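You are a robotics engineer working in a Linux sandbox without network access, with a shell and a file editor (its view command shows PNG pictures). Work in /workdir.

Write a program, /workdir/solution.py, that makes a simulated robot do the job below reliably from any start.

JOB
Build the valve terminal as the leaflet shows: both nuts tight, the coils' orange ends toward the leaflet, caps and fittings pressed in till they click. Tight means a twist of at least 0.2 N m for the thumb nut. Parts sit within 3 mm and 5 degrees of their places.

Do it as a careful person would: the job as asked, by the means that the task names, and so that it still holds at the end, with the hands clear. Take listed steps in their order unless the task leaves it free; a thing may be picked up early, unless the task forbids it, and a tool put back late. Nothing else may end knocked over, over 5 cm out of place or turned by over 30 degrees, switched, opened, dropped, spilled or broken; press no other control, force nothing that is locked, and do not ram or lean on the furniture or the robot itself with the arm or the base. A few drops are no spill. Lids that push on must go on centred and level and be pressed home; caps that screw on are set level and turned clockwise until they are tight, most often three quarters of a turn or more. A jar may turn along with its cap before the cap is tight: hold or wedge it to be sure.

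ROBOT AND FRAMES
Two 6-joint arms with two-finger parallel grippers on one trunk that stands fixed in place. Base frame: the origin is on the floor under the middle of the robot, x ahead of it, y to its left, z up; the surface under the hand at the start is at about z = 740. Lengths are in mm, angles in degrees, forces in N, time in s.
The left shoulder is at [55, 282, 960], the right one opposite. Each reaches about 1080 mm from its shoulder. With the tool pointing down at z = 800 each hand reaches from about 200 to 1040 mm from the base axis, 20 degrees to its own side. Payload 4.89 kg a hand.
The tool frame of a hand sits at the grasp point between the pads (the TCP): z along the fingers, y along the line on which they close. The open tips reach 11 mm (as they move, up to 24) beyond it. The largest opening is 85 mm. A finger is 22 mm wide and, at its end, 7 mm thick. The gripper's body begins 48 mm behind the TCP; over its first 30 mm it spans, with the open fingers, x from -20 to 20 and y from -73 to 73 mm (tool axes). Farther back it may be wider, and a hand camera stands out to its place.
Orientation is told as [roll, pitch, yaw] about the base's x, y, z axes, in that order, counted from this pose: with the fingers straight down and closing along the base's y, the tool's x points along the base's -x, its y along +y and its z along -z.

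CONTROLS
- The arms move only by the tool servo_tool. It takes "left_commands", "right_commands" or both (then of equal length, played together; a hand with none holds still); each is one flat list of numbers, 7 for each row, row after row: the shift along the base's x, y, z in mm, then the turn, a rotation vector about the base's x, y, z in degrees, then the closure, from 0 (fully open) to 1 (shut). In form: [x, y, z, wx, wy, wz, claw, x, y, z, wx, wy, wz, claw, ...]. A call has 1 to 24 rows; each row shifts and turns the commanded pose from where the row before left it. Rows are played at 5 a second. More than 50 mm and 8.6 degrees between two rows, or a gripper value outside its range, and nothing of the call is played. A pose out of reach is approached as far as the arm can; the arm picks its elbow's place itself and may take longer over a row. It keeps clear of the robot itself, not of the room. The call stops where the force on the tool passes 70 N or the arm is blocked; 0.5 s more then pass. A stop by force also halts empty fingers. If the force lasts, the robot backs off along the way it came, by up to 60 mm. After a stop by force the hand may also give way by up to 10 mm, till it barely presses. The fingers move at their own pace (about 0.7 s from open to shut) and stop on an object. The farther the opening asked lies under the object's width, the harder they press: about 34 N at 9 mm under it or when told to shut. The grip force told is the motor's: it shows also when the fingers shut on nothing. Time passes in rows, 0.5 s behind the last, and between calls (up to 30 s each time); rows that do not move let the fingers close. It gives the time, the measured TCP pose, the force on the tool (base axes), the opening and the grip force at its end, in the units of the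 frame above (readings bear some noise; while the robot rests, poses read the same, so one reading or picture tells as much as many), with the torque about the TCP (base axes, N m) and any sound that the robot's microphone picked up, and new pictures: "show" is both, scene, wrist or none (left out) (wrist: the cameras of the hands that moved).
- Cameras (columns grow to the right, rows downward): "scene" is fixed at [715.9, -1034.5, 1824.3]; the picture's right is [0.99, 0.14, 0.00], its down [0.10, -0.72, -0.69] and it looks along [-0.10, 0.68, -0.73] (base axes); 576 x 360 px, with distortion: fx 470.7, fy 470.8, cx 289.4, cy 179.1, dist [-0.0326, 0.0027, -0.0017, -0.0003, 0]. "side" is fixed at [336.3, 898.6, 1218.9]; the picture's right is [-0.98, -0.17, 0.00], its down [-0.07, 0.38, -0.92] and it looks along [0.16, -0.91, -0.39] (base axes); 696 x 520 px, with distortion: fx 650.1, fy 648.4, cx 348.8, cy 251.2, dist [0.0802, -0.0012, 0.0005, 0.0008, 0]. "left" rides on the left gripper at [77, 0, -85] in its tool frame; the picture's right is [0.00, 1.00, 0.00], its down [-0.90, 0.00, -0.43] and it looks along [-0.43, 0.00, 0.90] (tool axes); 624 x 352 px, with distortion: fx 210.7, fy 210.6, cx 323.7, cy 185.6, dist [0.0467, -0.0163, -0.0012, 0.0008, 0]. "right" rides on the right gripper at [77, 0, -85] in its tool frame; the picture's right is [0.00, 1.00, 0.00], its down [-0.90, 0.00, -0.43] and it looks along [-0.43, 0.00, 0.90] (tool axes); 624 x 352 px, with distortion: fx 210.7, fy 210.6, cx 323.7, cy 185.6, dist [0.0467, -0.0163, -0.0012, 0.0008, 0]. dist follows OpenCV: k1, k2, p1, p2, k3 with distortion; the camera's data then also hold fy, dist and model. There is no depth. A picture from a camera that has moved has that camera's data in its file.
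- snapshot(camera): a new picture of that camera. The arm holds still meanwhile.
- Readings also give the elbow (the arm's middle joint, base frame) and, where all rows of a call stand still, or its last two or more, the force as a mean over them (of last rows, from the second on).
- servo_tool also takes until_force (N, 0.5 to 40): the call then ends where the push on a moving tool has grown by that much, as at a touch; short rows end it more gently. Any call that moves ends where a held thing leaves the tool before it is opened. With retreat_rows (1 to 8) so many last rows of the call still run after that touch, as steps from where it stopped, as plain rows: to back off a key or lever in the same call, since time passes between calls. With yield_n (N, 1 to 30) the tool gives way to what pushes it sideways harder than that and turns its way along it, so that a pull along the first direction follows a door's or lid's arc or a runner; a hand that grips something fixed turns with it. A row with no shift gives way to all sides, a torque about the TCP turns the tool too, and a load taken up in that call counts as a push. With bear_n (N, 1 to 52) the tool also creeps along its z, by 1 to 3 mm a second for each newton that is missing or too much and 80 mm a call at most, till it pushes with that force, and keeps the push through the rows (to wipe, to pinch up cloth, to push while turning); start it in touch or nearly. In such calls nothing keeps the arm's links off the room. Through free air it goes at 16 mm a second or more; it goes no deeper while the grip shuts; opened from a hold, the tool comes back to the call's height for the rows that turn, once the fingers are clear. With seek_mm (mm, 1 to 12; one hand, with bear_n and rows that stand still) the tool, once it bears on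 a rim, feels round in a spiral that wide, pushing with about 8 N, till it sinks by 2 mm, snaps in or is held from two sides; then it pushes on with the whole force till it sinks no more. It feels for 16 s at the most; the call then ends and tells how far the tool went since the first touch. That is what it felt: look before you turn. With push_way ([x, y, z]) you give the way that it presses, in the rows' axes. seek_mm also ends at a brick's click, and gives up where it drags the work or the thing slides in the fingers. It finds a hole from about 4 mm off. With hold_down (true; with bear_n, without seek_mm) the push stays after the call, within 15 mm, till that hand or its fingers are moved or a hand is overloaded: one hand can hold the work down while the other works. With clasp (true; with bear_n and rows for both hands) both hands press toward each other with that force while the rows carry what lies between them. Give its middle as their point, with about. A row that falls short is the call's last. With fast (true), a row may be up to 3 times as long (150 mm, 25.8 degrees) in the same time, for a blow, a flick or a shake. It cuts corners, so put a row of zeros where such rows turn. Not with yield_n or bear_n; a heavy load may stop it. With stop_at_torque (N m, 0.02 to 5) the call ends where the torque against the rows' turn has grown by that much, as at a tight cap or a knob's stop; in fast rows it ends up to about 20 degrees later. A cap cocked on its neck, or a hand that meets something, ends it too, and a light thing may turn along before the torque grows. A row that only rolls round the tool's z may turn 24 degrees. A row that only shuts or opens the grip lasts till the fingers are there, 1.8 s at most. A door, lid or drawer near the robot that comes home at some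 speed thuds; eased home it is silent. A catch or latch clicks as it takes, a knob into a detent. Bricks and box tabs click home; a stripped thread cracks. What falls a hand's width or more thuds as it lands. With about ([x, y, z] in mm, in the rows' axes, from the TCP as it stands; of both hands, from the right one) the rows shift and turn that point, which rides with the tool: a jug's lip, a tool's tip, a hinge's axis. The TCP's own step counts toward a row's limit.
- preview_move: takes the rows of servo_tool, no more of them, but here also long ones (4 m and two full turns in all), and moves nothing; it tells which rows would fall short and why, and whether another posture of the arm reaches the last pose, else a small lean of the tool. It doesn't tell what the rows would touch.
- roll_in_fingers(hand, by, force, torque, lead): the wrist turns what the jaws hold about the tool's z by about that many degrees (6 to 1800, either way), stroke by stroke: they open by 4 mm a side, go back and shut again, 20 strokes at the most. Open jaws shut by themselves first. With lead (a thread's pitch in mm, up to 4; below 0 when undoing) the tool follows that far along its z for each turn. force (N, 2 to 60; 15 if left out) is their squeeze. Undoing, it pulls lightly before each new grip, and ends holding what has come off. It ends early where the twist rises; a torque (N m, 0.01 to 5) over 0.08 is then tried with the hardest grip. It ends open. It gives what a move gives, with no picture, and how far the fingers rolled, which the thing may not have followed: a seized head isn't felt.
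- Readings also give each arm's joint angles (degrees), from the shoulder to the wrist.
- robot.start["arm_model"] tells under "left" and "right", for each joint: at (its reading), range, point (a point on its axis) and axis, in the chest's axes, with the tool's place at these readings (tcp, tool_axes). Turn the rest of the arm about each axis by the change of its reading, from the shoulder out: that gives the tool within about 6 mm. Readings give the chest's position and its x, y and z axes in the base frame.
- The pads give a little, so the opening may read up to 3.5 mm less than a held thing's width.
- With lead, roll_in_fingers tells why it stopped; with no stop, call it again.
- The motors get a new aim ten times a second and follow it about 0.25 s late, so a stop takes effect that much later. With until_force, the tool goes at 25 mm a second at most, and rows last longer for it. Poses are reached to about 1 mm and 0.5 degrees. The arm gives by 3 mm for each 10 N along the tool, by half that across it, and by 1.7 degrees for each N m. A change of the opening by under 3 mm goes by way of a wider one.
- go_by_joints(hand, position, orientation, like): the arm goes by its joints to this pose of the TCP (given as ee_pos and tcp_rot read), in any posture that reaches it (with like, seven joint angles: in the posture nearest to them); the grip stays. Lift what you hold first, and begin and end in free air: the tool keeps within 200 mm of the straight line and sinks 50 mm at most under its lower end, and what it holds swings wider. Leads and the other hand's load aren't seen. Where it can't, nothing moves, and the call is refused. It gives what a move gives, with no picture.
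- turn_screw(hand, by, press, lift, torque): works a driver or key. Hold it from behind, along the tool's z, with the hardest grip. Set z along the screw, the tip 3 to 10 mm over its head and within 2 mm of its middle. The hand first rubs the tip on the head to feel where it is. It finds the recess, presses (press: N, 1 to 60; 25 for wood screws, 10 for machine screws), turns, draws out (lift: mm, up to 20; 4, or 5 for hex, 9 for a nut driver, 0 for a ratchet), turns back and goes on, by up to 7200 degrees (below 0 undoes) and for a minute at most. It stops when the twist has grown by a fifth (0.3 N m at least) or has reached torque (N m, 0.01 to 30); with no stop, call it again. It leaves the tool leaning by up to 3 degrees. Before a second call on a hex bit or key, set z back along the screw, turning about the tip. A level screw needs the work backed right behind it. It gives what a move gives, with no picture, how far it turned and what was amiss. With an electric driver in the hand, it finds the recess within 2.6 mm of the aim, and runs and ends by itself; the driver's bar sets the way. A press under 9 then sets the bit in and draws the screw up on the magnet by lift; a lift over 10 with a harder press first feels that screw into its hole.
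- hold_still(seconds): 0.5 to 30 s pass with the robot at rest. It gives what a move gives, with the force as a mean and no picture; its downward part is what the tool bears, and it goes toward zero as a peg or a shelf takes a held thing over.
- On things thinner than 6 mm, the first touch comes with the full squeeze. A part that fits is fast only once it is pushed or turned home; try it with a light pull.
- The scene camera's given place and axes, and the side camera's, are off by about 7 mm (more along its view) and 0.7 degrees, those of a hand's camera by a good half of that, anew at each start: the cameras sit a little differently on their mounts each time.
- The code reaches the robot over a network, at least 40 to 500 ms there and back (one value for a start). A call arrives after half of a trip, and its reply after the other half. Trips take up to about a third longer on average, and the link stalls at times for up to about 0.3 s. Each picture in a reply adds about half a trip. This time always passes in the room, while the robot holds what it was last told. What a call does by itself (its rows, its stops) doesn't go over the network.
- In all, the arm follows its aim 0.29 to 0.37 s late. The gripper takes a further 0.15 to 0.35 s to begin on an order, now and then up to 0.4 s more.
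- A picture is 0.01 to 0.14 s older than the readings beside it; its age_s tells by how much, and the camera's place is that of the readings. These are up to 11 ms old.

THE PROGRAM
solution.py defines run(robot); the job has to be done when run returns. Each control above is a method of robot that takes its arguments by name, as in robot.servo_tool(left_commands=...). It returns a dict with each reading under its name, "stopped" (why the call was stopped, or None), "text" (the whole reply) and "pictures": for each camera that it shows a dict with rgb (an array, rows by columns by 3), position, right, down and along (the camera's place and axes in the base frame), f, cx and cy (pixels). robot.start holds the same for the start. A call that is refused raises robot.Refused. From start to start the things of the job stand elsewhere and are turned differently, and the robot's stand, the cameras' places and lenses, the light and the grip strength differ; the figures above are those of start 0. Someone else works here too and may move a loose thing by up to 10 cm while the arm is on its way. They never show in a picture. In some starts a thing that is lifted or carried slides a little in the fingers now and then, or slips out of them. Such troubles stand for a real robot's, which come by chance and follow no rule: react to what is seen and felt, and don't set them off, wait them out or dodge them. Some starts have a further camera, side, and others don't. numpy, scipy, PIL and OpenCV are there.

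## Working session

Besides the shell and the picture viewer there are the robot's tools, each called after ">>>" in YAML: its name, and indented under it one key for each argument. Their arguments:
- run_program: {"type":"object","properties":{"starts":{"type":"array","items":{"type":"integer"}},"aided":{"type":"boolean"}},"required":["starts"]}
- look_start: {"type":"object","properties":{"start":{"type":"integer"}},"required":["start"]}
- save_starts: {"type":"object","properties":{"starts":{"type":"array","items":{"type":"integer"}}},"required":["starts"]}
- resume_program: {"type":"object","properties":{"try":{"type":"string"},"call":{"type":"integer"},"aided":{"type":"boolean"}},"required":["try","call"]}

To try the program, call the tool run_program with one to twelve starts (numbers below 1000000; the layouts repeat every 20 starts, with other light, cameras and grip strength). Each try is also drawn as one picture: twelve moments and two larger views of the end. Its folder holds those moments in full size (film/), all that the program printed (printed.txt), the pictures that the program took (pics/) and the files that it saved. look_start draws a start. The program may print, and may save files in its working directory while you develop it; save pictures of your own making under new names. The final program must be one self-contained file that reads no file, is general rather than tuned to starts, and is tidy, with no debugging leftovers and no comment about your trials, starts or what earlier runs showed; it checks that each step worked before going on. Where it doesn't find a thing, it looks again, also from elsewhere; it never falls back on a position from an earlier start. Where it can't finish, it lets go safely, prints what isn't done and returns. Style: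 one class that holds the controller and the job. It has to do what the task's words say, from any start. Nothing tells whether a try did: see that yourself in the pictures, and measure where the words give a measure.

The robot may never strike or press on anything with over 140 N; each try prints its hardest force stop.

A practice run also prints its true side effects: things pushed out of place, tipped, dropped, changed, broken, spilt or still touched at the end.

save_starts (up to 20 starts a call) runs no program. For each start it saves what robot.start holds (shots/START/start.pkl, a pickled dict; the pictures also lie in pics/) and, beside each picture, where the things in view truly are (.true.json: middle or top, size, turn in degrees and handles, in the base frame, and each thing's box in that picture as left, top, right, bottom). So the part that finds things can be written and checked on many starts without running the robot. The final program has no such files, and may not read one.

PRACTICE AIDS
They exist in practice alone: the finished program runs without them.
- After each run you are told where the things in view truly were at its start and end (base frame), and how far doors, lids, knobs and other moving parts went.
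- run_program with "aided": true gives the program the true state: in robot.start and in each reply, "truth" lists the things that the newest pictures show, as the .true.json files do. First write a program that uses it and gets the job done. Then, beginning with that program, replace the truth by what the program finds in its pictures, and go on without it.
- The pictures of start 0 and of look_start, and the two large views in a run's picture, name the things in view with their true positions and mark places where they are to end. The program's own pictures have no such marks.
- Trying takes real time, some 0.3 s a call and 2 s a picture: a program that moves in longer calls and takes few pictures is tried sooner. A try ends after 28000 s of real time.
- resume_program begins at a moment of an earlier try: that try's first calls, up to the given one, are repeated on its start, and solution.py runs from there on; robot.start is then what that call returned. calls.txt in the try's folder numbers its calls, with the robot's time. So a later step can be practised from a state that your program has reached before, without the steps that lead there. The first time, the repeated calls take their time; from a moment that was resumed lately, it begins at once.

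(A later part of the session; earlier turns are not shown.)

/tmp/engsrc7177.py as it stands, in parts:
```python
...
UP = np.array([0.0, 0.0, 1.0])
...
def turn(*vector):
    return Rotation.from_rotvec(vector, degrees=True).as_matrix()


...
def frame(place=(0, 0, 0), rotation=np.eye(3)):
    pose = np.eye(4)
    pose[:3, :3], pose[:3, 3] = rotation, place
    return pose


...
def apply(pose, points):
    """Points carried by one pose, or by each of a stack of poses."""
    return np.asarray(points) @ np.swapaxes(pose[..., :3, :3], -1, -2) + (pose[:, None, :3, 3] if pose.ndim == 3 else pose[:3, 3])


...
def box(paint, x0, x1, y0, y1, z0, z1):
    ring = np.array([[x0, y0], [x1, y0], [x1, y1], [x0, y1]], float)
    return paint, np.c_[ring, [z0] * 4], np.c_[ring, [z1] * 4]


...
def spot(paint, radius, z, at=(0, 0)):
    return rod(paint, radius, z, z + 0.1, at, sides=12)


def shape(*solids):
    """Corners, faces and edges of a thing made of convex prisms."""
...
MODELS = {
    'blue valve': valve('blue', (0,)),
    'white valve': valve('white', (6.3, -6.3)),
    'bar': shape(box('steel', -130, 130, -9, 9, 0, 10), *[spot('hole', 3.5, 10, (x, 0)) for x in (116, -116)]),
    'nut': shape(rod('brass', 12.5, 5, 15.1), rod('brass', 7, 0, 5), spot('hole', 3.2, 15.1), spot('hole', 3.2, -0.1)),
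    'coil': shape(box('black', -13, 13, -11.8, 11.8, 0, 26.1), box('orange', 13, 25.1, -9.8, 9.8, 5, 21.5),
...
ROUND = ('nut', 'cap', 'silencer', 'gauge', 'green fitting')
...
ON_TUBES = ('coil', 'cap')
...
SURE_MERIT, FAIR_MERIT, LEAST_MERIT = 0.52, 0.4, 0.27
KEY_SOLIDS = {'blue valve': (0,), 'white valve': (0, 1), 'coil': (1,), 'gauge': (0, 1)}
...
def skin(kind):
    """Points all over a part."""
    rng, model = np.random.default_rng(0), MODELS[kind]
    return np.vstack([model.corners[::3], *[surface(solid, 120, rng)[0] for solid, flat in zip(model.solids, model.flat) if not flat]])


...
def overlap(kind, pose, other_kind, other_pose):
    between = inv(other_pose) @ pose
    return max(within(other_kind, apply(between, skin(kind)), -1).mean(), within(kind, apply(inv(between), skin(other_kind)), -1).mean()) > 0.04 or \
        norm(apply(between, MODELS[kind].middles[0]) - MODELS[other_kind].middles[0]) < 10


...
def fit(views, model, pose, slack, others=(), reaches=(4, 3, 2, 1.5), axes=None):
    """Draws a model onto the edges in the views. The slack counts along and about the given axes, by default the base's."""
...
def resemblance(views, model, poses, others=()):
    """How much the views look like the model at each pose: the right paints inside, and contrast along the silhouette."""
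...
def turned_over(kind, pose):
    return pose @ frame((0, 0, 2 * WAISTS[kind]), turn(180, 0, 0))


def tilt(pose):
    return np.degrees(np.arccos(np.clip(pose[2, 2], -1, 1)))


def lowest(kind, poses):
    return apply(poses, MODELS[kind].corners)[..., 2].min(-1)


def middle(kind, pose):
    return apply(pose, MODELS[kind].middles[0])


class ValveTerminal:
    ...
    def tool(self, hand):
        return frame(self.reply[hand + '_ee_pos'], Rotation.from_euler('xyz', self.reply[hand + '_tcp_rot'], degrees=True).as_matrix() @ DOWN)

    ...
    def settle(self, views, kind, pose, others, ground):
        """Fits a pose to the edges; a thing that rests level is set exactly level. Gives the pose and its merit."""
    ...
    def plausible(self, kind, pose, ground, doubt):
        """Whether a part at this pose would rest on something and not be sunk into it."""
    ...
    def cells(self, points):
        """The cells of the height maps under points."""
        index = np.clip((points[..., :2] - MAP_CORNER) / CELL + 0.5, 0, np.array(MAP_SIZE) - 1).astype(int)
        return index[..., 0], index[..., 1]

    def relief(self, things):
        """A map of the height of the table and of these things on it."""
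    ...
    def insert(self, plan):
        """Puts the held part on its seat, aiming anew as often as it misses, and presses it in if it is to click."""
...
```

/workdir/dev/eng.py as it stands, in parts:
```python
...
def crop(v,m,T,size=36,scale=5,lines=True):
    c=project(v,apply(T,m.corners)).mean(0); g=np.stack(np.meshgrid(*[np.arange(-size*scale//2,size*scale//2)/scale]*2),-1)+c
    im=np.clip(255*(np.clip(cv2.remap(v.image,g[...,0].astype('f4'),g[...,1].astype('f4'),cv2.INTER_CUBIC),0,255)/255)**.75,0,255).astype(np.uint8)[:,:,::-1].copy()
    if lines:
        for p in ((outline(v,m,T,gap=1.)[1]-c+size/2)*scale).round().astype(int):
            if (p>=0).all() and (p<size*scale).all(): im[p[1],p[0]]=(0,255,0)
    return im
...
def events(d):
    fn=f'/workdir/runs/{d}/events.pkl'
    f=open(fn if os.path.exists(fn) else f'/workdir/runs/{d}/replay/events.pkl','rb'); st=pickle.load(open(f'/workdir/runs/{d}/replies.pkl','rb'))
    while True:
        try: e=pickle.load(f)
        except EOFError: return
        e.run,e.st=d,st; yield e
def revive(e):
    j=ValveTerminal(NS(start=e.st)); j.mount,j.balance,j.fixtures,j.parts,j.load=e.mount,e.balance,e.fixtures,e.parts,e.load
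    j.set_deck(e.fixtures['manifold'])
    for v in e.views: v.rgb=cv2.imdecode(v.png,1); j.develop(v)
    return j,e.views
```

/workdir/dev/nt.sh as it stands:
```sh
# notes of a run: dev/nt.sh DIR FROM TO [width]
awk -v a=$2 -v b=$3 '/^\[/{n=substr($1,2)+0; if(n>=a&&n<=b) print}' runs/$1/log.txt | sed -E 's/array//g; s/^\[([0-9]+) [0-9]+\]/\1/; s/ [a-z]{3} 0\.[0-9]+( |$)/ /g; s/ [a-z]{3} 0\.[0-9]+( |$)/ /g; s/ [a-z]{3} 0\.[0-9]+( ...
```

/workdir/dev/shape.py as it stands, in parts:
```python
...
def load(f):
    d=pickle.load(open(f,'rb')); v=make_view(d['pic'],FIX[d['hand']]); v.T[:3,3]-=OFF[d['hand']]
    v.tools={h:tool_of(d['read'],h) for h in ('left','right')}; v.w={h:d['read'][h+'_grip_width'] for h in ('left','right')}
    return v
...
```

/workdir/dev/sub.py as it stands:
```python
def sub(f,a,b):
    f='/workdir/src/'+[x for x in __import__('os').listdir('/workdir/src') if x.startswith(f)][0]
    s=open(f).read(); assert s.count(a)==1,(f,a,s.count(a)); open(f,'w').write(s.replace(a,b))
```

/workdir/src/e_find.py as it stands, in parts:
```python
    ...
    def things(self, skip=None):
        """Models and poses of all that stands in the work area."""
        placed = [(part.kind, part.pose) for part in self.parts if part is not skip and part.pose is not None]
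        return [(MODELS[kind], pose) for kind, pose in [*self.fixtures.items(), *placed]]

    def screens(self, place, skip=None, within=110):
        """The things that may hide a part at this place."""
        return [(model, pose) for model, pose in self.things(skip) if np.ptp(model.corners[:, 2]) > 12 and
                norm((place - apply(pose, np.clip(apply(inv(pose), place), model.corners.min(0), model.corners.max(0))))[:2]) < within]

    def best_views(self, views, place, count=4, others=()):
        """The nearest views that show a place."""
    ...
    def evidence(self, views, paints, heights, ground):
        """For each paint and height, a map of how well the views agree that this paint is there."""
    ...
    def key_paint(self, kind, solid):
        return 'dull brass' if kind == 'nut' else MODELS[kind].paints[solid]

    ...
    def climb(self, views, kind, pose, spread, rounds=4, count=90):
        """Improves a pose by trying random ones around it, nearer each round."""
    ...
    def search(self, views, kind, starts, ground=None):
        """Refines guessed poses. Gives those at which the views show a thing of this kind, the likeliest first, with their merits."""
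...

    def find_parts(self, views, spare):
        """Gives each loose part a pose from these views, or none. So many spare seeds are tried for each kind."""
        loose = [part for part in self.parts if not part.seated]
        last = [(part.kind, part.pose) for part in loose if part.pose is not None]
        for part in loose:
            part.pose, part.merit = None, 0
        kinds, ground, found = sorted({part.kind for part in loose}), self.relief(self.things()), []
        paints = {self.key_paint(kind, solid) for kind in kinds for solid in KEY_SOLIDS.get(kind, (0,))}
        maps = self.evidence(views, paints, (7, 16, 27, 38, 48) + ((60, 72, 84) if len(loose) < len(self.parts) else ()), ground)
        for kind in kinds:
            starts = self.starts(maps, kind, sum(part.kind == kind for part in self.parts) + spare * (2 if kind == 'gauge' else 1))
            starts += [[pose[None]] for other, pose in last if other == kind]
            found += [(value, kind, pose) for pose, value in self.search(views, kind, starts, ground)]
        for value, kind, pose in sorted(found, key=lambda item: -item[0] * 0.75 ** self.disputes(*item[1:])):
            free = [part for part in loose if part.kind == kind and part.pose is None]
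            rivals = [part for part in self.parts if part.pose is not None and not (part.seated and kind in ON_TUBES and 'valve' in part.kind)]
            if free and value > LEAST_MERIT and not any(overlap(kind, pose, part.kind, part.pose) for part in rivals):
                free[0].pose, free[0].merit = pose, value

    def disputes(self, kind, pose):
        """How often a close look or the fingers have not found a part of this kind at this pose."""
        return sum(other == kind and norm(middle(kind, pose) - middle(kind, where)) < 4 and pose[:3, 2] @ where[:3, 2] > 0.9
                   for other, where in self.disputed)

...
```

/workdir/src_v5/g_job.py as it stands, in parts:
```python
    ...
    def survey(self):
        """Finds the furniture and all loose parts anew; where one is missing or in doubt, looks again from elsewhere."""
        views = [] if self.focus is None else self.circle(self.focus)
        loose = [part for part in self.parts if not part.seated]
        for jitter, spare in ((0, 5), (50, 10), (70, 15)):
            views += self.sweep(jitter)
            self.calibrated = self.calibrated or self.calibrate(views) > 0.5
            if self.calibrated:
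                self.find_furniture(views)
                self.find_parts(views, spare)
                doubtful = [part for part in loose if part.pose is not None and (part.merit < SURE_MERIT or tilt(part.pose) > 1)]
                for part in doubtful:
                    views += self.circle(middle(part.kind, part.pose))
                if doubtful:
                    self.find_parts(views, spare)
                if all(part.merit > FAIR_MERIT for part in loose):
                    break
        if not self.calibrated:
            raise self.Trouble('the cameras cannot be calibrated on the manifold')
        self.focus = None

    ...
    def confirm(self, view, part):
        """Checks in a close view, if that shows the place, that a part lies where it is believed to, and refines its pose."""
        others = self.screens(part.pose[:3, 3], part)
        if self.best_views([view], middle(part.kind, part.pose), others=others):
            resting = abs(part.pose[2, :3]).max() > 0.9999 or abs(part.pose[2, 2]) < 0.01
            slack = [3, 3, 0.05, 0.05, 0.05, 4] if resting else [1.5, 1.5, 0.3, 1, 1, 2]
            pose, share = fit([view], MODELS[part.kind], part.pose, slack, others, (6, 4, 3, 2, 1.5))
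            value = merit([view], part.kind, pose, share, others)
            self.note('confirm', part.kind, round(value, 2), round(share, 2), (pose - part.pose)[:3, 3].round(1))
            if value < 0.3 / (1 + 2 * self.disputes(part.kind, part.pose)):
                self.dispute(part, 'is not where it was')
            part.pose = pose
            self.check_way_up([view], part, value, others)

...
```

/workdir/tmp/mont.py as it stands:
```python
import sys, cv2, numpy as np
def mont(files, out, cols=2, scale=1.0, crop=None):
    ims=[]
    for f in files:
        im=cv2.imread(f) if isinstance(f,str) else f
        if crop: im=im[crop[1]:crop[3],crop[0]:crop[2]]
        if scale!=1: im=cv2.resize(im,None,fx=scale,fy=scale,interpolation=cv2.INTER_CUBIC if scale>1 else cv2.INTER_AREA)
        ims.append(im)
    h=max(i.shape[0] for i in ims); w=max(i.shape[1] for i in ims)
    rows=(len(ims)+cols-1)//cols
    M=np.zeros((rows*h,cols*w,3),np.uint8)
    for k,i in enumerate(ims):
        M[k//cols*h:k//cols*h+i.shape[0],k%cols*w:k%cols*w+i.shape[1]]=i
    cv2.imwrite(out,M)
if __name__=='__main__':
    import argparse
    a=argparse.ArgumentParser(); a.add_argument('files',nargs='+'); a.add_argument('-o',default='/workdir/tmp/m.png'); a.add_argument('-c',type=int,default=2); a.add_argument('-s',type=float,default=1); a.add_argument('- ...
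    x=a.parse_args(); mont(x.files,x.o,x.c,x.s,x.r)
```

View /workdir/tmp/a.png

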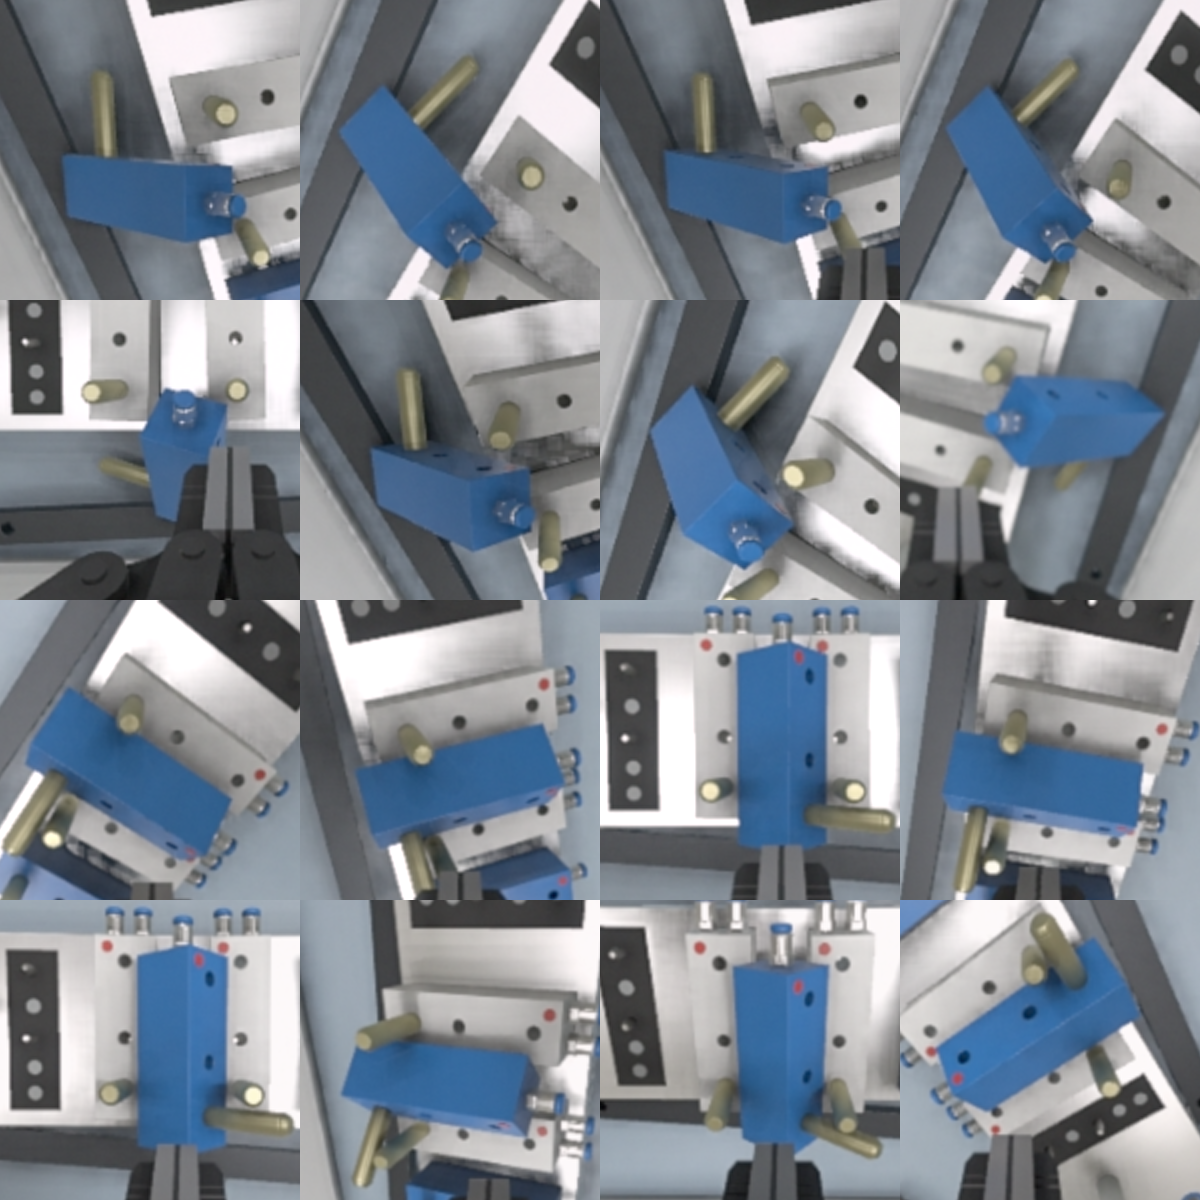

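```bash
cd /workdir; for d in runs/0{12,13,19,21,22}_*; do r=$(basename $d); bash dev/nt.sh $r 0 9999 170 | grep -A1 -E "slipped|left the" | grep -v '^--' | sed "s/^/$r /"; done | cut -c1-190; grep -h -E "leaves|left the|slid|slip" runs/0{13,19}_*/log.txt | grep -v PRINT | grep -v "strokes slip" | cut -c1-260 | head -14
```

```text
012_start4 106 PRINT Trouble: the bar slipped out of the fingers.
012_start4 134 survey [ 548.08 -159.56 763.54] {'leaflet': 0.49, 'long tray': 0.34, 'dark tray': 0.41, 'yellow tray': 0.52, 'rack': 0.62} ('bar', 0.87, ([ 642, -260, 740.]), 0) ('nu
012_start4 157 PRINT Trouble: the nut slipped out of the fingers.
012_start4 231 survey [ 548.08 -159.56 763.54] {'leaflet': 0.46, 'long tray': 0.45, 'dark tray': 0.46, 'yellow tray': 0.58, 'rack': 0.8} ('nut', 0.78, ([ 720, -257, 740.]), 0) ('nut
013_start11 553 PRINT Trouble: the nut slipped out of the fingers.
013_start11 586 survey [647.74 -9.95 763.58] nut 0.64(596,-127,768 t0) cap 0.61 
013_start11 1351 PRINT Trouble: the nut slipped out of the fingers.
013_start11 1434 survey [647.74 -9.95 763.58] nut 0.67(610,-147,770 t0) coi 0.33(671,-294,743 t0) gre 0.62
013_start17 67 PRINT Trouble: the white valve slipped out of the fingers.
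013_start17 109 survey [ 597.77 -110.14 763.54] coi 0.69 sil 0.57 
013_start17 221 PRINT Trouble: the bar slipped out of the fingers.
013_start17 258 survey [ 597.77 -110.14 763.54] cap 0.78 
013_start18 33 PRINT Trouble: the blue valve slipped out of the fingers.
013_start18 61 survey [548.03 40.02 763.56] coi 0.69 sil 0.63 
013_start18 184 PRINT Trouble: the nut slipped out of the fingers.
013_start18 220 survey [548.03 40.02 763.56] cap 1.00 
013_start19 272 PRINT Trouble: the nut slipped out of the fingers.
013_start19 314 survey [ 597.73 -110.31 763.74] nut 0.71(796,-299,742 t24) nut 0.51(585,6,822 t180) cap 1.03 cap 1.03 cap 1.00 sil 0.56(616,-300,743 t71) 
013_start19 323 PRINT Trouble: the nut slipped out of the fingers.
013_start19 402 survey [ 597.73 -110.31 763.74] nut 0.68(796,-299,743 t24) nut 0.43(584,15,816 t90) cap 1.02 cap 1.00 sil 0.58(616,-300,743 t71) 
013_start19 454 PRINT Trouble: the nut slipped out of the fingers.
013_start19 496 survey [ 597.73 -110.31 763.74] nut 0.72(796,-299,742 t24) nut 0.52(585,6,822 t180) cap 1.03 cap 1.00 sil 0.59(616,-300,743 t71) 
013_start19 504 PRINT Trouble: the nut slipped out of the fingers.
013_start19 546 survey [ 597.73 -110.31 763.74] nut 0.69(796,-299,742 t24) nut 0.51(585,6,822 t180) cap 1.02 cap 1.01 sil 0.57(616,-299,744 t74) 
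013_start19 553 PRINT Trouble: the nut slipped out of the fingers.
013_start19 595 survey [ 597.73 -110.31 763.74] nut 0.70(796,-299,742 t24) nut 0.49(585,6,822 t180) cap 1.02 sil 0.57(616,-300,743 t71) 
013_start19 602 PRINT Trouble: the nut slipped out of the fingers.
013_start19 644 survey [ 597.73 -110.31 763.74] nut 0.75(796,-299,742 t24) nut 0.52(585,6,822 t180) cap 1.02 cap 1.00 cap 1.00 sil 0.57(616,-300,743 t71) 
013_start19 652 PRINT Trouble: the nut slipped out of the fingers.
013_start19 694 survey [ 597.73 -110.31 763.74] nut 0.71(796,-299,742 t24) nut 0.50(585,6,822 t180) cap 1.03 cap 1.01 sil 0.56(616,-300,743 t71) 
013_start19 704 PRINT Trouble: the nut slipped out of the fingers.
013_start19 746 survey [ 597.73 -110.31 763.74] nut 0.73(796,-299,742 t24) nut 0.52(585,5,822 t180) cap 1.02 cap 1.01 sil 0.57(616,-300,743 t71) 
013_start19 753 PRINT Trouble: the nut slipped out of the fingers.
013_start19 795 survey [ 597.73 -110.31 763.74] nut 0.70(796,-299,742 t24) nut 0.52(585,6,822 t180) cap 1.04 sil 0.59(616,-299,743 t73) 
013_start19 803 PRINT Trouble: the nut slipped out of the fingers.
013_start19 845 survey [ 597.73 -110.31 763.74] nut 0.71(796,-299,742 t24) nut 0.53(585,6,822 t180) cap 1.03 cap 1.00 sil 0.57(616,-300,743 t71) 
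013_start19 851 PRINT Trouble: the nut slipped out of the fingers.
013_start19 893 survey [ 597.73 -110.31 763.74] nut 0.68(796,-301,741 t16) nut 0.54(585,5,822 t180) cap 1.03 cap 1.03 sil 0.60(616,-299,744 t73) 
013_start19 904 PRINT Trouble: the nut slipped out of the fingers.
013_start19 946 survey [ 597.73 -110.31 763.74] nut 0.71(796,-299,742 t24) nut 0.52(585,5,822 t180) cap 1.02 cap 1.02 sil 0.55(616,-300,743 t71) 
013_start19 954 PRINT Trouble: the nut slipped out of the fingers.
013_start19 954 PRINT Giving up: the nut slipped out of the fingers.
013_start19 956 PRINT Not done: nut, nut, coil, coil, coil, coil, cap, cap, cap, cap, silencer, silencer, gauge, green fitting.
013_start7 215 PRINT Trouble: the coil slipped out of the fingers.
013_start7 289 survey [597.81 39.91 763.77] coi MISSING cap 1.01 
013_start8 139 PRINT Trouble: the nut slipped out of the fingers.
013_start8 172 survey [ 598.14 -109.6 763.57] cap 1.02 
013_start8 180 PRINT Trouble: the nut slipped out of the fingers.
013_start8 208 survey [ 598.14 -109.6 763.57] cap 0.90 
019_start11 158 PRINT Trouble: the nut slipped out of the fingers.
019_start11 189 survey [647.74 -9.98 763.59] nut 0.67(862,-29,746 t2) cap 0.60 
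019_start11 197 PRINT Trouble: the nut slipped out of the fingers.
019_start11 228 survey [647.74 -9.98 763.59] nut 0.68(853,-36,746 t2) cap 0.59 
019_start11 269 PRINT Trouble: the nut slipped out of the fingers.
019_start11 297 survey [647.74 -9.98 763.59] nut 0.62(635,-125,807 t0) cap 0.63 
019_start15 42 PRINT Trouble: the blue valve slipped out of the fingers.
019_start15 78 survey [ 547.79 -159.99 763.68] coi 0.82 sil 0.77 gau 0.65(726,-554,759 t90) 
019_start23 266 PRINT Trouble: the coil slipped out of the fingers.
019_start23 294 survey [548.13 -59.86 763.83] gau 0.65 
019_start28 49 PRINT Trouble: the blue valve slipped out of the fingers.
019_start28 98 survey [ 597.96 -109.7 763.5 ] blu 0.75(611,192,756 t90) cap 0.76 gre 0.48(950,-385,739 t0)
019_start28 270 PRINT Trouble: the coil slipped out of the fingers.
019_start28 310 survey [ 597.96 -109.7 763.5 ] coi 0.51(683,-376,769 t180) gre 0.49(950,-385,739 t0)
019_start28 364 PRINT Trouble: the coil slipped out of the fingers.
019_start28 401 survey [ 597.96 -109.7 763.5 ] gau 0.57 gre 0.48(950,-385,739 t0)
021_start11 197 PRINT Trouble: the nut slipped out of the fingers.
021_start11 299 survey [647.88 -10.04 763.57] nut 0.63(805,-36,744 t11) cap 0.29(706,49,743 t0) 
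021_start11 330 PRINT Trouble: the nut slipped out of the fingers.
021_start11 366 survey [647.88 -10.04 763.57] cap 0.61 cap 0.44(705,48,739 t0) 
021_start11 376 PRINT Trouble: the nut slipped out of the fingers.
021_start11 379 survey [647.88 -10.04 763.57] nut MISSING cap 0.44(705,48,739 t0) 
021_start11 379 PRINT Trouble: a move was stopped: stopped in row 6 (right hand): the held thing left the tool; the commanded pose is now the measured one.
021_start11 414 survey [647.88 -10.04 763.57] nut 0.61(827,-37,745 t15) cap 0.60 
021_start11 430 PRINT Trouble: the nut slipped out of the fingers.
021_start11 507 survey [647.88 -10.04 763.57] nut MISSING cap 0.66 
021_start41 407 PRINT Trouble: the coil slipped out of the fingers.
021_start41 448 survey [547.77 -59.68 763.94] cap 0.56(316,-37,753 t180) sil 0.77(703,-286,743 t71) gre 0.58(303,26,748 t90)
021_start46 551 PRINT Trouble: the coil slipped out of the fingers.
021_start46 589 survey [598.07 -60.12 763.89] cap 0.59(369,-222,753 t180) gre 0.60(384,189,748 t90)
021_start49 270 PRINT Trouble: the bar slipped out of the fingers.
021_start49 307 survey [ 647.85 -159.93 763.83] cap 0.86 cap 0.67(413,-109,753 t180) sil 0.80(397,8,747 t90) 
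021_start49 626 PRINT Trouble: the coil slipped out of the fingers.
021_start49 667 survey [ 647.85 -159.93 763.83] coi 0.46(690,-436,756 t90) cap 0.68(413,-109,753 t180) sil 0.80(397,8,747 t90) 
021_start52 42 MISLAY trouble the nut slipped out of the fingers
021_start52 83 survey [597.82 -59.69 763.71] coi 0.74 sil 0.70(501,-237,747 t90) 
021_start52 921 PRINT Trouble: a move was stopped: stopped in row 2 (right hand): the held thing left the tool; the commanded pose is now the measured one.
021_start52 924 survey [597.82 -59.69 763.71] gre 0.59(345,-217,755 t92)
022_start11 283 PRINT Trouble: the coil slipped out of the fingers.
022_start11 311 survey [647.76 -9.95 763.58] sil 0.64 
022_start63 115 PRINT Trouble: the blue valve slipped out of the fingers.
022_start63 148 survey [547.99 -60.17 763.65] blu 0.75(411,18,752 t90) cap 0.78 
022_start65 304 PRINT Trouble: the nut slipped out of the fingers.
022_start65 337 survey [648. -60.07 763.37] nut 0.57(587,-270,754 t180) cap 0.68 
    #553 2741s r servo 22 {'show': 'wrist'} [626.7, -138.6, 870.7] [4.9, -31.6, 80.5] F [-0.1, 1.4, 0.8] w 0.0 ['stopped in row 19 (right hand): the held thing left the tool; the commanded pose is now the measured one']
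    #1351 6652s r servo 19 {'show': 'wrist'} [633.2, -146.6, 869.3] [0.0, -40.7, 88.5] F [-0.8, 0.3, 1.4] w 0.0 ['stopped in row 18 (right hand): the held thing left the tool; the commanded pose is now the measured one']
    #67 269s l servo 9 {'show': 'wrist'} [597.1, -85.1, 823.2] [0.3, 0.4, 0.0] F [-1.0, 0.1, 0.5] w 0.0 ['stopped in row 9 (left hand): the held thing left the tool; the commanded pose is now the measured one']
    #221 909s r servo 8 {'show': 'wrist'} [588.0, -110.0, 868.7] [-0.5, 0.0, 90.1] F [0.1, -0.3, 0.7] w 0.1 ['stopped in row 7 (right hand): the held thing left the tool; the commanded pose is now the measured one']
    #33 127s l servo 14 {'show': 'wrist'} [500.3, 191.0, 881.3] [0.3, 0.3, -21.7] F [-1.5, 0.5, 0.5] w 0.0 ['heard: thud', 'stopped in row 9 (left hand): the held thing left the tool; the commanded pose is now the measured one']
    #184 589s r servo 24  [598.3, -278.4, 876.4] [-2.5, -10.4, -65.3] F [0.4, -1.1, -0.2] w 0.0 ['stopped in row 8 (right hand): the held thing left the tool; the commanded pose is now the measured one']
    #272 1637s r servo 5 {'until_force': 20} [586.3, 6.8, 849.2] [-0.5, -0.3, 34.6] F [0.1, 0.4, -0.5] w 0.1 ['stopped in row 5 (right hand): the held thing left the tool; the commanded pose is now the measured one']
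    #323 1857s r servo 5 {'until_force': 20} [581.7, 21.1, 848.3] [-0.2, 45.0, 99.5] F [-0.7, 0.3, 0.3] w 0.0 ['stopped in row 5 (right hand): the held thing left the tool; the commanded pose is now the measured one']
    #454 2478s r servo 5 {'until_force': 20} [573.1, -1.3, 843.9] [0.0, -45.0, 28.6] F [0.4, 0.3, -1.1] w 0.0 ['stopped in row 5 (right hand): the held thing left the tool; the commanded pose is now the measured one']
    #504 2704s r servo 5 {'until_force': 20} [574.6, -1.3, 848.9] [0.0, -44.8, 35.5] F [-0.5, -0.2, 0.4] w 0.0 ['stopped in row 5 (right hand): the held thing left the tool; the commanded pose is now the measured one']
    #553 2927s r servo 5 {'until_force': 20} [573.9, -2.8, 849.4] [-0.5, -45.0, 37.7] F [-0.2, -0.1, 0.2] w 0.2 ['stopped in row 5 (right hand): the held thing left the tool; the commanded pose is now the measured one']
    #602 3152s r servo 5 {'until_force': 20} [584.8, 20.8, 849.6] [-0.2, 45.0, 93.0] F [-0.4, -0.1, 0.4] w 0.0 ['stopped in row 5 (right hand): the held thing left the tool; the commanded pose is now the measured one']
    #652 3378s r servo 5 {'until_force': 20} [572.4, 1.4, 845.3] [0.2, -44.9, 24.1] F [-0.7, 0.7, -0.8] w 0.1 ['stopped in row 5 (right hand): the held thing left the tool; the commanded pose is now the measured one']
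    #704 3604s r servo 5 {'until_force': 20} [574.3, -1.0, 848.3] [0.4, -44.8, 31.7] F [-0.3, 0.4, -0.2] w 0.0 ['stopped in row 5 (right hand): the held thing left the tool; the commanded pose is now the measured one']
```

```bash
cd /workdir; cat dev/det.sh dev/t6.py; python3 - <<'E'
import sys; sys.path.insert(0,'dev')
from sub import sub
sub('e_', '''    def find_parts(self, views, spare):''', '''    def tumbles(self, views, kind, solid, place):
        """Guessed poses of a part that has one of its solids near a place and may lean any way."""
        model, near = MODELS[kind], self.best_views(views, place, 5, self.screens(place))
        if not near:
            return []
        poses = np.tile(np.eye(4), (1500, 1, 1))
        poses[:, :3, :3] = Rotation.from_quat(self.random.normal(size=(len(poses), 4))).as_matrix()
        poses[:, :3, 3] = place + self.random.normal(size=(len(poses), 3)) * [3, 3, 6] - 5 * UP - poses[:, :3, :3] @ model.middles[solid]
        poses[:, 2, 3] += np.maximum(self.table - lowest(kind, poses), 0)
        scores = resemblance(near, model, poses)
        climbed = [self.climb(near, kind, poses[index], np.array([7, 7, 7, 22, 22, 22]), 6) for index in np.argsort(-scores)[:10] if scores[index] > 0.15]
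        return [[pose[None]] for pose, _ in sorted(climbed, key=lambda item: -item[1])[:4]]

    def allot(self, loose, found):
        """Gives the loose parts the likeliest of the poses found that do not overlap."""
        for part in loose:
            part.pose, part.merit = None, 0
        for value, kind, pose in sorted(found, key=lambda item: -item[0] * 0.75 ** self.disputes(*item[1:])):
            free = [part for part in loose if part.kind == kind and part.pose is None]
            rivals = [part for part in self.parts if part.pose is not None and not (part.seated and kind in ON_TUBES and 'valve' in part.kind)]
            if free and value > LEAST_MERIT and not any(overlap(kind, pose, part.kind, part.pose) for part in rivals):
                free[0].pose, free[0].merit = pose, value

    def find_parts(self, views, spare):''')
s=open('src/e_find.py').read()
a=s.index('''        for part in loose:
            part.pose, part.merit = None, 0
        kinds, ground''')
b=s.index('    def disputes(')
s=s[:a]+'''        self.allot(loose, [])
        kinds, ground, found = sorted({part.kind for part in loose}), self.relief(self.things()), []
        paints = {self.key_paint(kind, solid) for kind in kinds for solid in KEY_SOLIDS.get(kind, (0,))}
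        maps = self.evidence(views, paints, (7, 16, 27, 38, 48) + ((60, 72, 84) if len(loose) < len(self.parts) else ()), ground)
        for kind in kinds:
            starts = self.starts(maps, kind, sum(part.kind == kind for part in self.parts) + spare * (2 if kind == 'gauge' else 1))
            starts += [[pose[None]] for other, pose in last if other == kind]
            found += [(value, kind, pose) for pose, value in self.search(views, kind, starts, ground)]
        self.allot(loose, found)
        doubtful = [part for part in loose if self.in_doubt(part)]
        sure = [middle(part.kind, part.pose) for part in loose if not self.in_doubt(part)]
        seeds = [(part.kind, 0, middle(part.kind, part.pose)) for part in doubtful if part.pose is not None]
        for kind in sorted({part.kind for part in doubtful if part.merit < SURE_MERIT}):
            for solid in KEY_SOLIDS.get(kind, (0,)):
                places = [place for place, _ in self.seeds(maps, kind, solid, 3 * spare) if all(norm((place - other)[:2]) > 20 for other in sure)]
                seeds += [(kind, solid, place) for place in places[:spare // 2]]
        self.allot(loose, [])
        for kind, solid, place in seeds:
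            found += [(value, kind, pose) for pose, value in self.search(views, kind, self.tumbles(views, kind, solid, place), ground)]
        self.allot(loose, found)

    def in_doubt(self, part):
        """Whether a loose part is missing, poorly seen or not upright."""
        return part.merit < SURE_MERIT or tilt(part.pose) > 1

'''+s[b:]
open('src/e_find.py','w').write(s)
sub('g_', "if part.pose is not None and (part.merit < SURE_MERIT or tilt(part.pose) > 1)]", "if part.pose is not None and self.in_doubt(part)]")
sub('g_', """            if value < 0.3 / (1 + 2 * self.disputes(part.kind, part.pose)):""", """            if value < 0.3 and share < 0.45 and not self.disputes(part.kind, part.pose):""")
E
cat > dev/t24.py <<'E'
# redo find_parts of an event: RUN N  -> prints, and crops of doubtful parts into tmp/RUN_N.png
exec(open('dev/eng.py').read())
for spec in sys.argv[1:]:
    run,n=spec.split(':'); n=int(n)
    for e in events(run):
        if e.tag=='find_parts' and e.n<=n: last=e
    j,V=revive(last); t=time.time(); j.find_parts(V,5); ims=[]
    print(spec,len(V),'%.0fs'%(time.time()-t),[(p.kind,)+((round(p.merit,2),*p.pose[:3,3].round(),round(tilt(p.pose))) if p.pose is not None else ()) for p in j.parts if not p.seated and j.in_doubt(p)],flush=True)
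    for p in j.parts:
        if not p.seated and p.pose is not None and j.in_doubt(p):
            s=120 if 'valve' in p.kind else 60
            row=[crop(v,MODELS[p.kind],p.pose,size=s,scale=240//s) for v in j.best_views(V,middle(p.kind,p.pose),5,j.screens(p.pose[:3,3],p))]
            ims.append(np.hstack((row+[row[0]*0]*5)[:5]))
    if ims: cv2.imwrite(f'tmp/f_{run}_{n}.png',np.vstack(ims))
E
rm -f tmp/f_*; (python3 dev/t24.py 022_start68:173 022_start60:722 022_start31:203 022_start11:418 > tmp/o1 2>&1 &  python3 dev/t24.py 022_start70:116 022_start70:305 022_start60:815 022_start31:320 > tmp/o2 2>&1; wait); cat tmp/o1 tmp/o2; python3 -c "
import cv2,numpy as np,glob
f=sorted(glob.glob('/workdir/tmp/f_*')); print(f); cv2.imwrite('/workdir/tmp/a.png',np.vstack([cv2.imread(x) for x in f]))"
```

```text
export OMP_NUM_THREADS=1 OPENBLAS_NUM_THREADS=1; (python3 dev/t6.py 0 1 2 6 9 10 > tmp/o1 2>&1 & python3 dev/t6.py 12 13 14 17 19 > tmp/o2 2>&1; wait); cat tmp/o1 tmp/o2
exec(open('dev/eng.py').read())
for s in map(int,sys.argv[1:]):
    j,V,truth=ready(s); M=j.deck; t0=time.time(); j.find_furniture(V); t1=time.time(); j.find_parts(V,5)
    print(s,'cal %.2f'%j.q,M[:3,3],'t %.0f %.0f'%(t1-t0,time.time()-t1))
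    pickle.dump((j.fixtures,j.parts),open(f'tmp/det_{s}.pkl','wb'))
    for k in KINDS:
        line=[]
        for p in j.parts:
            if p.kind!=k: continue
            if p.pose is None: line.append('MISSING'); continue
            T=p.pose; e=[norm((middle(k,T)-middle(k,true_pose(t)[1]))[:2])+abs(T[2,3]-t['foot_top_z'][0])+(0 if k in ROUND else abs(wrap((heading(T)-heading(true_pose(t)[1]))*(2 if k=='bar' else 1)))/2) for t in truth if NAME[t['name']]==k]
            line.append('%.2f'%p.merit+('' if (e and min(e)<2.5 or k in FITTINGS) and tilt(T)<.1 and abs(T[2,3]-742)<3 else '(%d,%d,%.0f t%.0f)'%(*T[:3,3],tilt(T))))
        print('  '+k[:4],*line,end=';')
    print()
022_start68:173 66 57s [('blue valve',)]
022_start60:722 26 34s [('coil', 0.56, 438.0, -262.0, 753.0, 90)]
022_start31:203 26 43s [('blue valve', 0.48, 675.0, 203.0, 747.0, 20)]
022_start11:418 63 33s []
022_start70:116 26 45s [('blue valve', 0.75, 609.0, -120.0, 790.0, 50)]
022_start70:305 72 68s [('blue valve', 0.74, 609.0, -121.0, 789.0, 50)]
022_start60:815 26 34s [('coil', 0.59, 408.0, 57.0, 753.0, 90)]
022_start31:320 26 43s [('blue valve', 0.69, 677.0, 211.0, 765.0, 113)]
['/workdir/tmp/f_022_start31_203.png', '/workdir/tmp/f_022_start31_320.png', '/workdir/tmp/f_022_start60_722.png', '/workdir/tmp/f_022_start60_815.png', '/workdir/tmp/f_022_start70_116.png', '/workdir/tmp/f_022_start70_305.png']
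```

View /workdir/tmp/a.png

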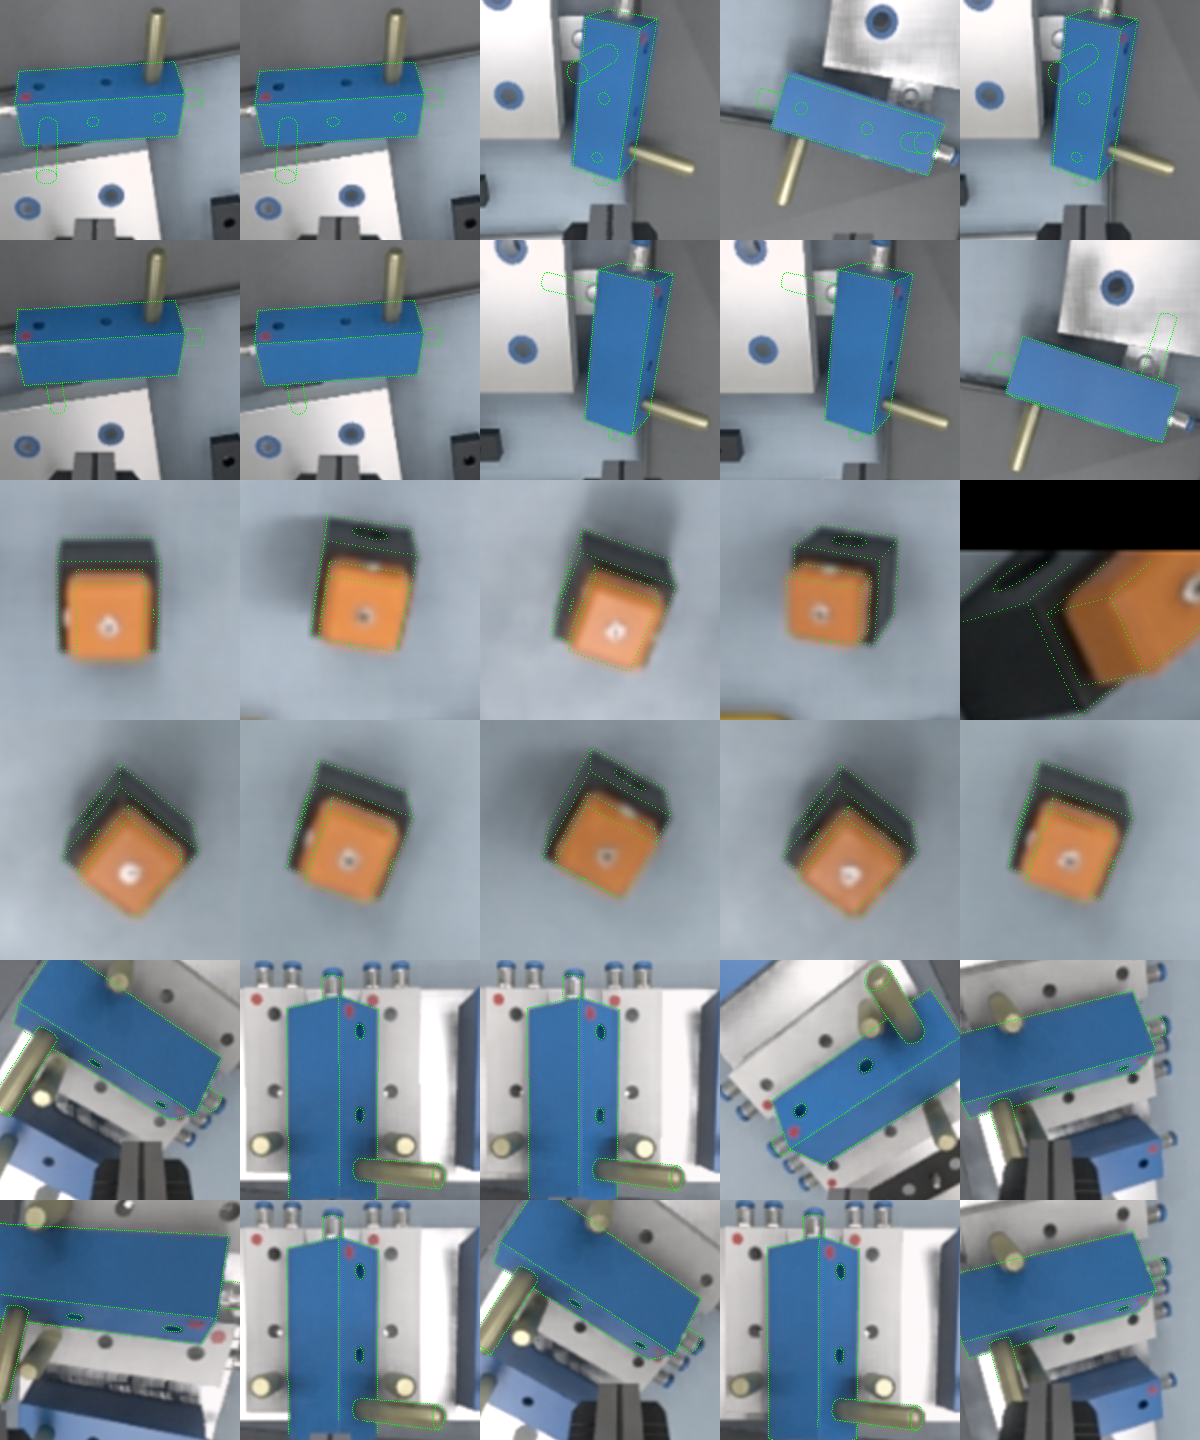

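```bash
cd /workdir; cat > dev/t25.py <<'E'
exec(open('dev/eng.py').read())
D=[]
for run in '022_start11 022_start61 022_start63 022_start64 022_start60 022_start66 022_start65'.split():
  for e in events(run):
    if e.tag in ('confirm','check_grip'):
        kind = e.load.part.kind if e.tag=='check_grip' else e.args[-1].kind
        if kind!='coil': continue
        j,V=revive(e); v=V[0]
        T = v.tool@e.load.grip if e.tag=='check_grip' else e.args[-1].pose
        T,share=fit([v],MODELS['coil'],T,[1.5,1.5,.05,.05,.05,2])
        if share>.42: D.append(([v],T,[1,1,.3,.05,.05,1]))
for spec in ('022_start60:722','022_start60:815','022_start60:874'):
    run,n=spec.split(':')
    for e in events(run):
        if e.tag=='find_parts' and e.n<=int(n): last=e
    j,V=revive(last)
    if n=='722': P=np.array([438,-262,753.]) 
    p=[p for p in j.parts if p.kind=='coil' and not p.seated and p.pose is not None and tilt(p.pose)>80]
    if p: D+= [(j.best_views(V,middle('coil',p[0].pose),4),p[0].pose,[2,2,.05,.05,.05,3])]*4
print(len(D))
def model(hy,z0,z1,x1,c):
    ring=np.array([[-hy+c,z0],[hy-c,z0],[hy,z0+c],[hy,z1-c],[hy-c,z1],[-hy+c,z1],[-hy,z1-c],[-hy,z0+c]],float)
    return shape(box('black', -13, 13, -11.8, 11.8, 0, 26.1),('orange',np.c_[[13]*8,ring],np.c_[[x1]*8,ring]),spot('hole', 4.8, 26.1), spot('hole', 4.8, -0.1), spot('dial', 1.9, 24.2, (19.7, 0)))
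sc=lambda m: np.mean([fit(V,m,T,s,(),(2,1.5))[1] for V,T,s in D])
print('old',sc(MODELS['coil']))
x=np.array([10.2,3,23,25.5,2.]); best=sc(model(*x)); print(x,best)
for step in (.8,.4):
    for i in range(5):
        for s in (1,-1):
            while True:
                y=x.copy(); y[i]+=s*step; v=sc(model(*y))
                if v>best and y[4]>.3: x,best=y,v
                else: break
    print(x,best,flush=True)
E
OMP_NUM_THREADS=1 python3 dev/t25.py
```

```text
83
old 0.5989972137958125
[10.2  3.  23.  25.5  2. ] 0.5568734131521811
[ 9.4  3.8 21.4 25.5  0.4] 0.591656796063785
[ 9.8  4.6 21.4 25.5  0.4] 0.6036194261664569
```

```bash
cd /workdir; python3 - <<'E'
import sys; sys.path.insert(0,'dev')
from sub import sub
sub('b_', """# Parts that look much the same when turned over, and the height about which they do.
WAISTS = {'coil': 13.1, 'cap': 6.9, 'nut': 10, 'green fitting': 23.8}
""", """# Parts that look much the same when turned over, and the height about which they do.
WAISTS = {'blue valve': 14, 'white valve': 14, 'coil': 13.1, 'cap': 6.9, 'nut': 10, 'green fitting': 23.8}
""")
sub('c_', '''def turned_over(kind, pose):
    return pose @ frame((0, 0, 2 * WAISTS[kind]), turn(180, 0, 0))
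''', '''def lookalikes(kind, pose):
    """Other poses in which a part's body fills the same room; in the first it is turned over."""
    waist = frame(WAISTS[kind] * UP)
    turns = product((0, 180) if 'valve' in kind else (0,), (180, 0) if kind in ROUND else (180, 90, 270, 0))
    return [pose @ waist @ frame(rotation=turn(0, 0, yaw) @ turn(roll, 0, 0)) @ inv(waist) for yaw, roll in turns if yaw or roll]
''')
sub('g_', "turned_over(part.kind, part.pose)", "lookalikes(part.kind, part.pose)[0]")
sub('e_', """            if fitted and kind in WAISTS:
                fitted.append(self.settle(near, kind, turned_over(kind, max(fitted, key=lambda item: item[1])[0]), others, ground))
""", """            if fitted and kind in WAISTS:
                pose, value = max(fitted, key=lambda item: item[1])
                fitted += [self.settle(near, kind, other, others, ground) for other in lookalikes(kind, pose)
                           if value > LEAST_MERIT / 2 and self.plausible(kind, other, ground, 12)]
""")
E
cat > tmp/x.py <<'E'
exec(open('dev/eng.py').read())
for e in events('022_start68'):
    if e.tag=='find_parts' and e.n<=173: last=e
j,V=revive(last); kind='blue valve'
for p in j.parts:
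    if not p.seated: p.pose=None
ground=j.relief(j.things()); t=time.time()
maps=j.evidence(V,{'blue'},(7, 16, 27, 38, 48,60,72,84),ground); print(time.time()-t)
S=j.seeds(maps,kind,0,15); print(S)
for place in [s[0] for s in S[:2]]+[np.array([665,-120,783.])]:
    t=time.time(); st=j.tumbles(V,kind,0,place); print(place,time.time()-t)
    near=j.best_views(V,place,5,j.screens(place))
    for s in st:
        T=s[0][0]; P,val=j.settle(near,kind,T,j.screens(place),ground)
        gaps=lambda T:(lambda p:p[:,2]-ground[j.cells(p)])(apply(T,skin(kind)))
        print('  ',middle(kind,T),round(tilt(T)),resemblance(near,MODELS[kind],T[None]),val,np.percentile(gaps(P),[0,25]))
    print([(round(v,2),round(tilt(T))) for T,v in j.search(V,kind,st,ground)])
E
python3 tmp/x.py
```

```text
10.745707035064697
[(array([ 282.82, -324.99,  777.39]), 90), (array([ 317.82, -282.49,  811.39]), 90), (array([ 317.82, -309.99,  811.39]), 90), (array([597.82, -34.99, 799.39]), 0), (array([ 660.32, -107.49,  777.39]), 0), (array([ 282.82, -352.49,  777.39]), 105), (array([ 307.82, -337.49,  799.39]), 75), (array([ 287.82, -287.49,  787.39]), 0), (array([ 322.82, -254.99,  811.39]), 30), (array([577.82, -52.49, 811.39]), 75)]
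[ 282.82 -324.99  777.39] 0.6674590110778809
   [ 277.56 -332.38  778.2 ] 120 [0.57] 0.31478669482437766 [ 4.36 21.19]
   [ 282.58 -326.18  781.38] 120 [0.56] 0.33496402650094514 [ 7.06 23.69]
   [ 284.82 -328.76  782.62] 119 [0.56] 0.3246009046170701 [ 7.84 24.31]
   [ 278.48 -329.25  780.91] 109 [0.54] 0.2641756093241888 [ 4.67 19.07]
[(0.3, 123), (0.3, 123), (0.29, 123), (0.29, 123), (0.27, 121), (0.24, 103), (0.24, 104), (0.21, 103), (0.21, 77), (0.19, 77), (0.15, 34), (0.14, 146), (0.13, 34), (0.13, 146), (0.13, 146), (0.08, 146), (0.08, 146), (0.08, 146), (0.08, 146), (0.07, 146)]
[ 317.82 -282.49  811.39] 0.33081603050231934
   [ 313.2  -289.75  803.  ] 119 [0.48] 0.1987556217353386 [31.   48.08]
   [ 324.09 -281.6   807.49] 124 [0.47] 0.25281990656089554 [34.15 50.8 ]
   [ 315.29 -294.28  804.08] 113 [0.46] 0.20801221434348127 [36.72 49.95]
   [ 318.83 -283.63  804.34] 121 [0.46] 0.23341808712811624 [39.16 50.5 ]
[]
[ 665. -120.  783.] 0.4502859115600586
   [ 659.07 -106.26  790.41] 123 [0.74] 0.56336007484371 [-32.29  10.58]
   [ 659.77 -108.4   791.45] 124 [0.68] 0.5564690211834273 [-51.59  12.9 ]
   [ 662.84 -108.26  792.51] 117 [0.67] 0.37566388650687355 [-20.72  19.32]
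   [ 663.53 -106.03  781.01] 119 [0.57] 0.2795411154684372 [-45.22   5.69]
[(0.64, 98), (0.64, 98), (0.5, 129), (0.45, 98), (0.43, 98), (0.42, 82), (0.4, 127), (0.4, 123), (0.4, 82), (0.39, 122), (0.38, 105), (0.38, 125), (0.38, 124), (0.38, 105), (0.34, 82), (0.34, 103), (0.34, 82), (0.33, 76), (0.32, 52), (0.3, 127), (0.3, 127), (0.3, 56), (0.3, 52), (0.29, 53), (0.29, 55), (0.28, 127), (0.28, 127), (0.28, 109), (0.28, 53), (0.26, 54), (0.26, 73), (0.25, 55), (0.25, 126), (0.25, 112), (0.25, 75), (0.24, 75)]
```

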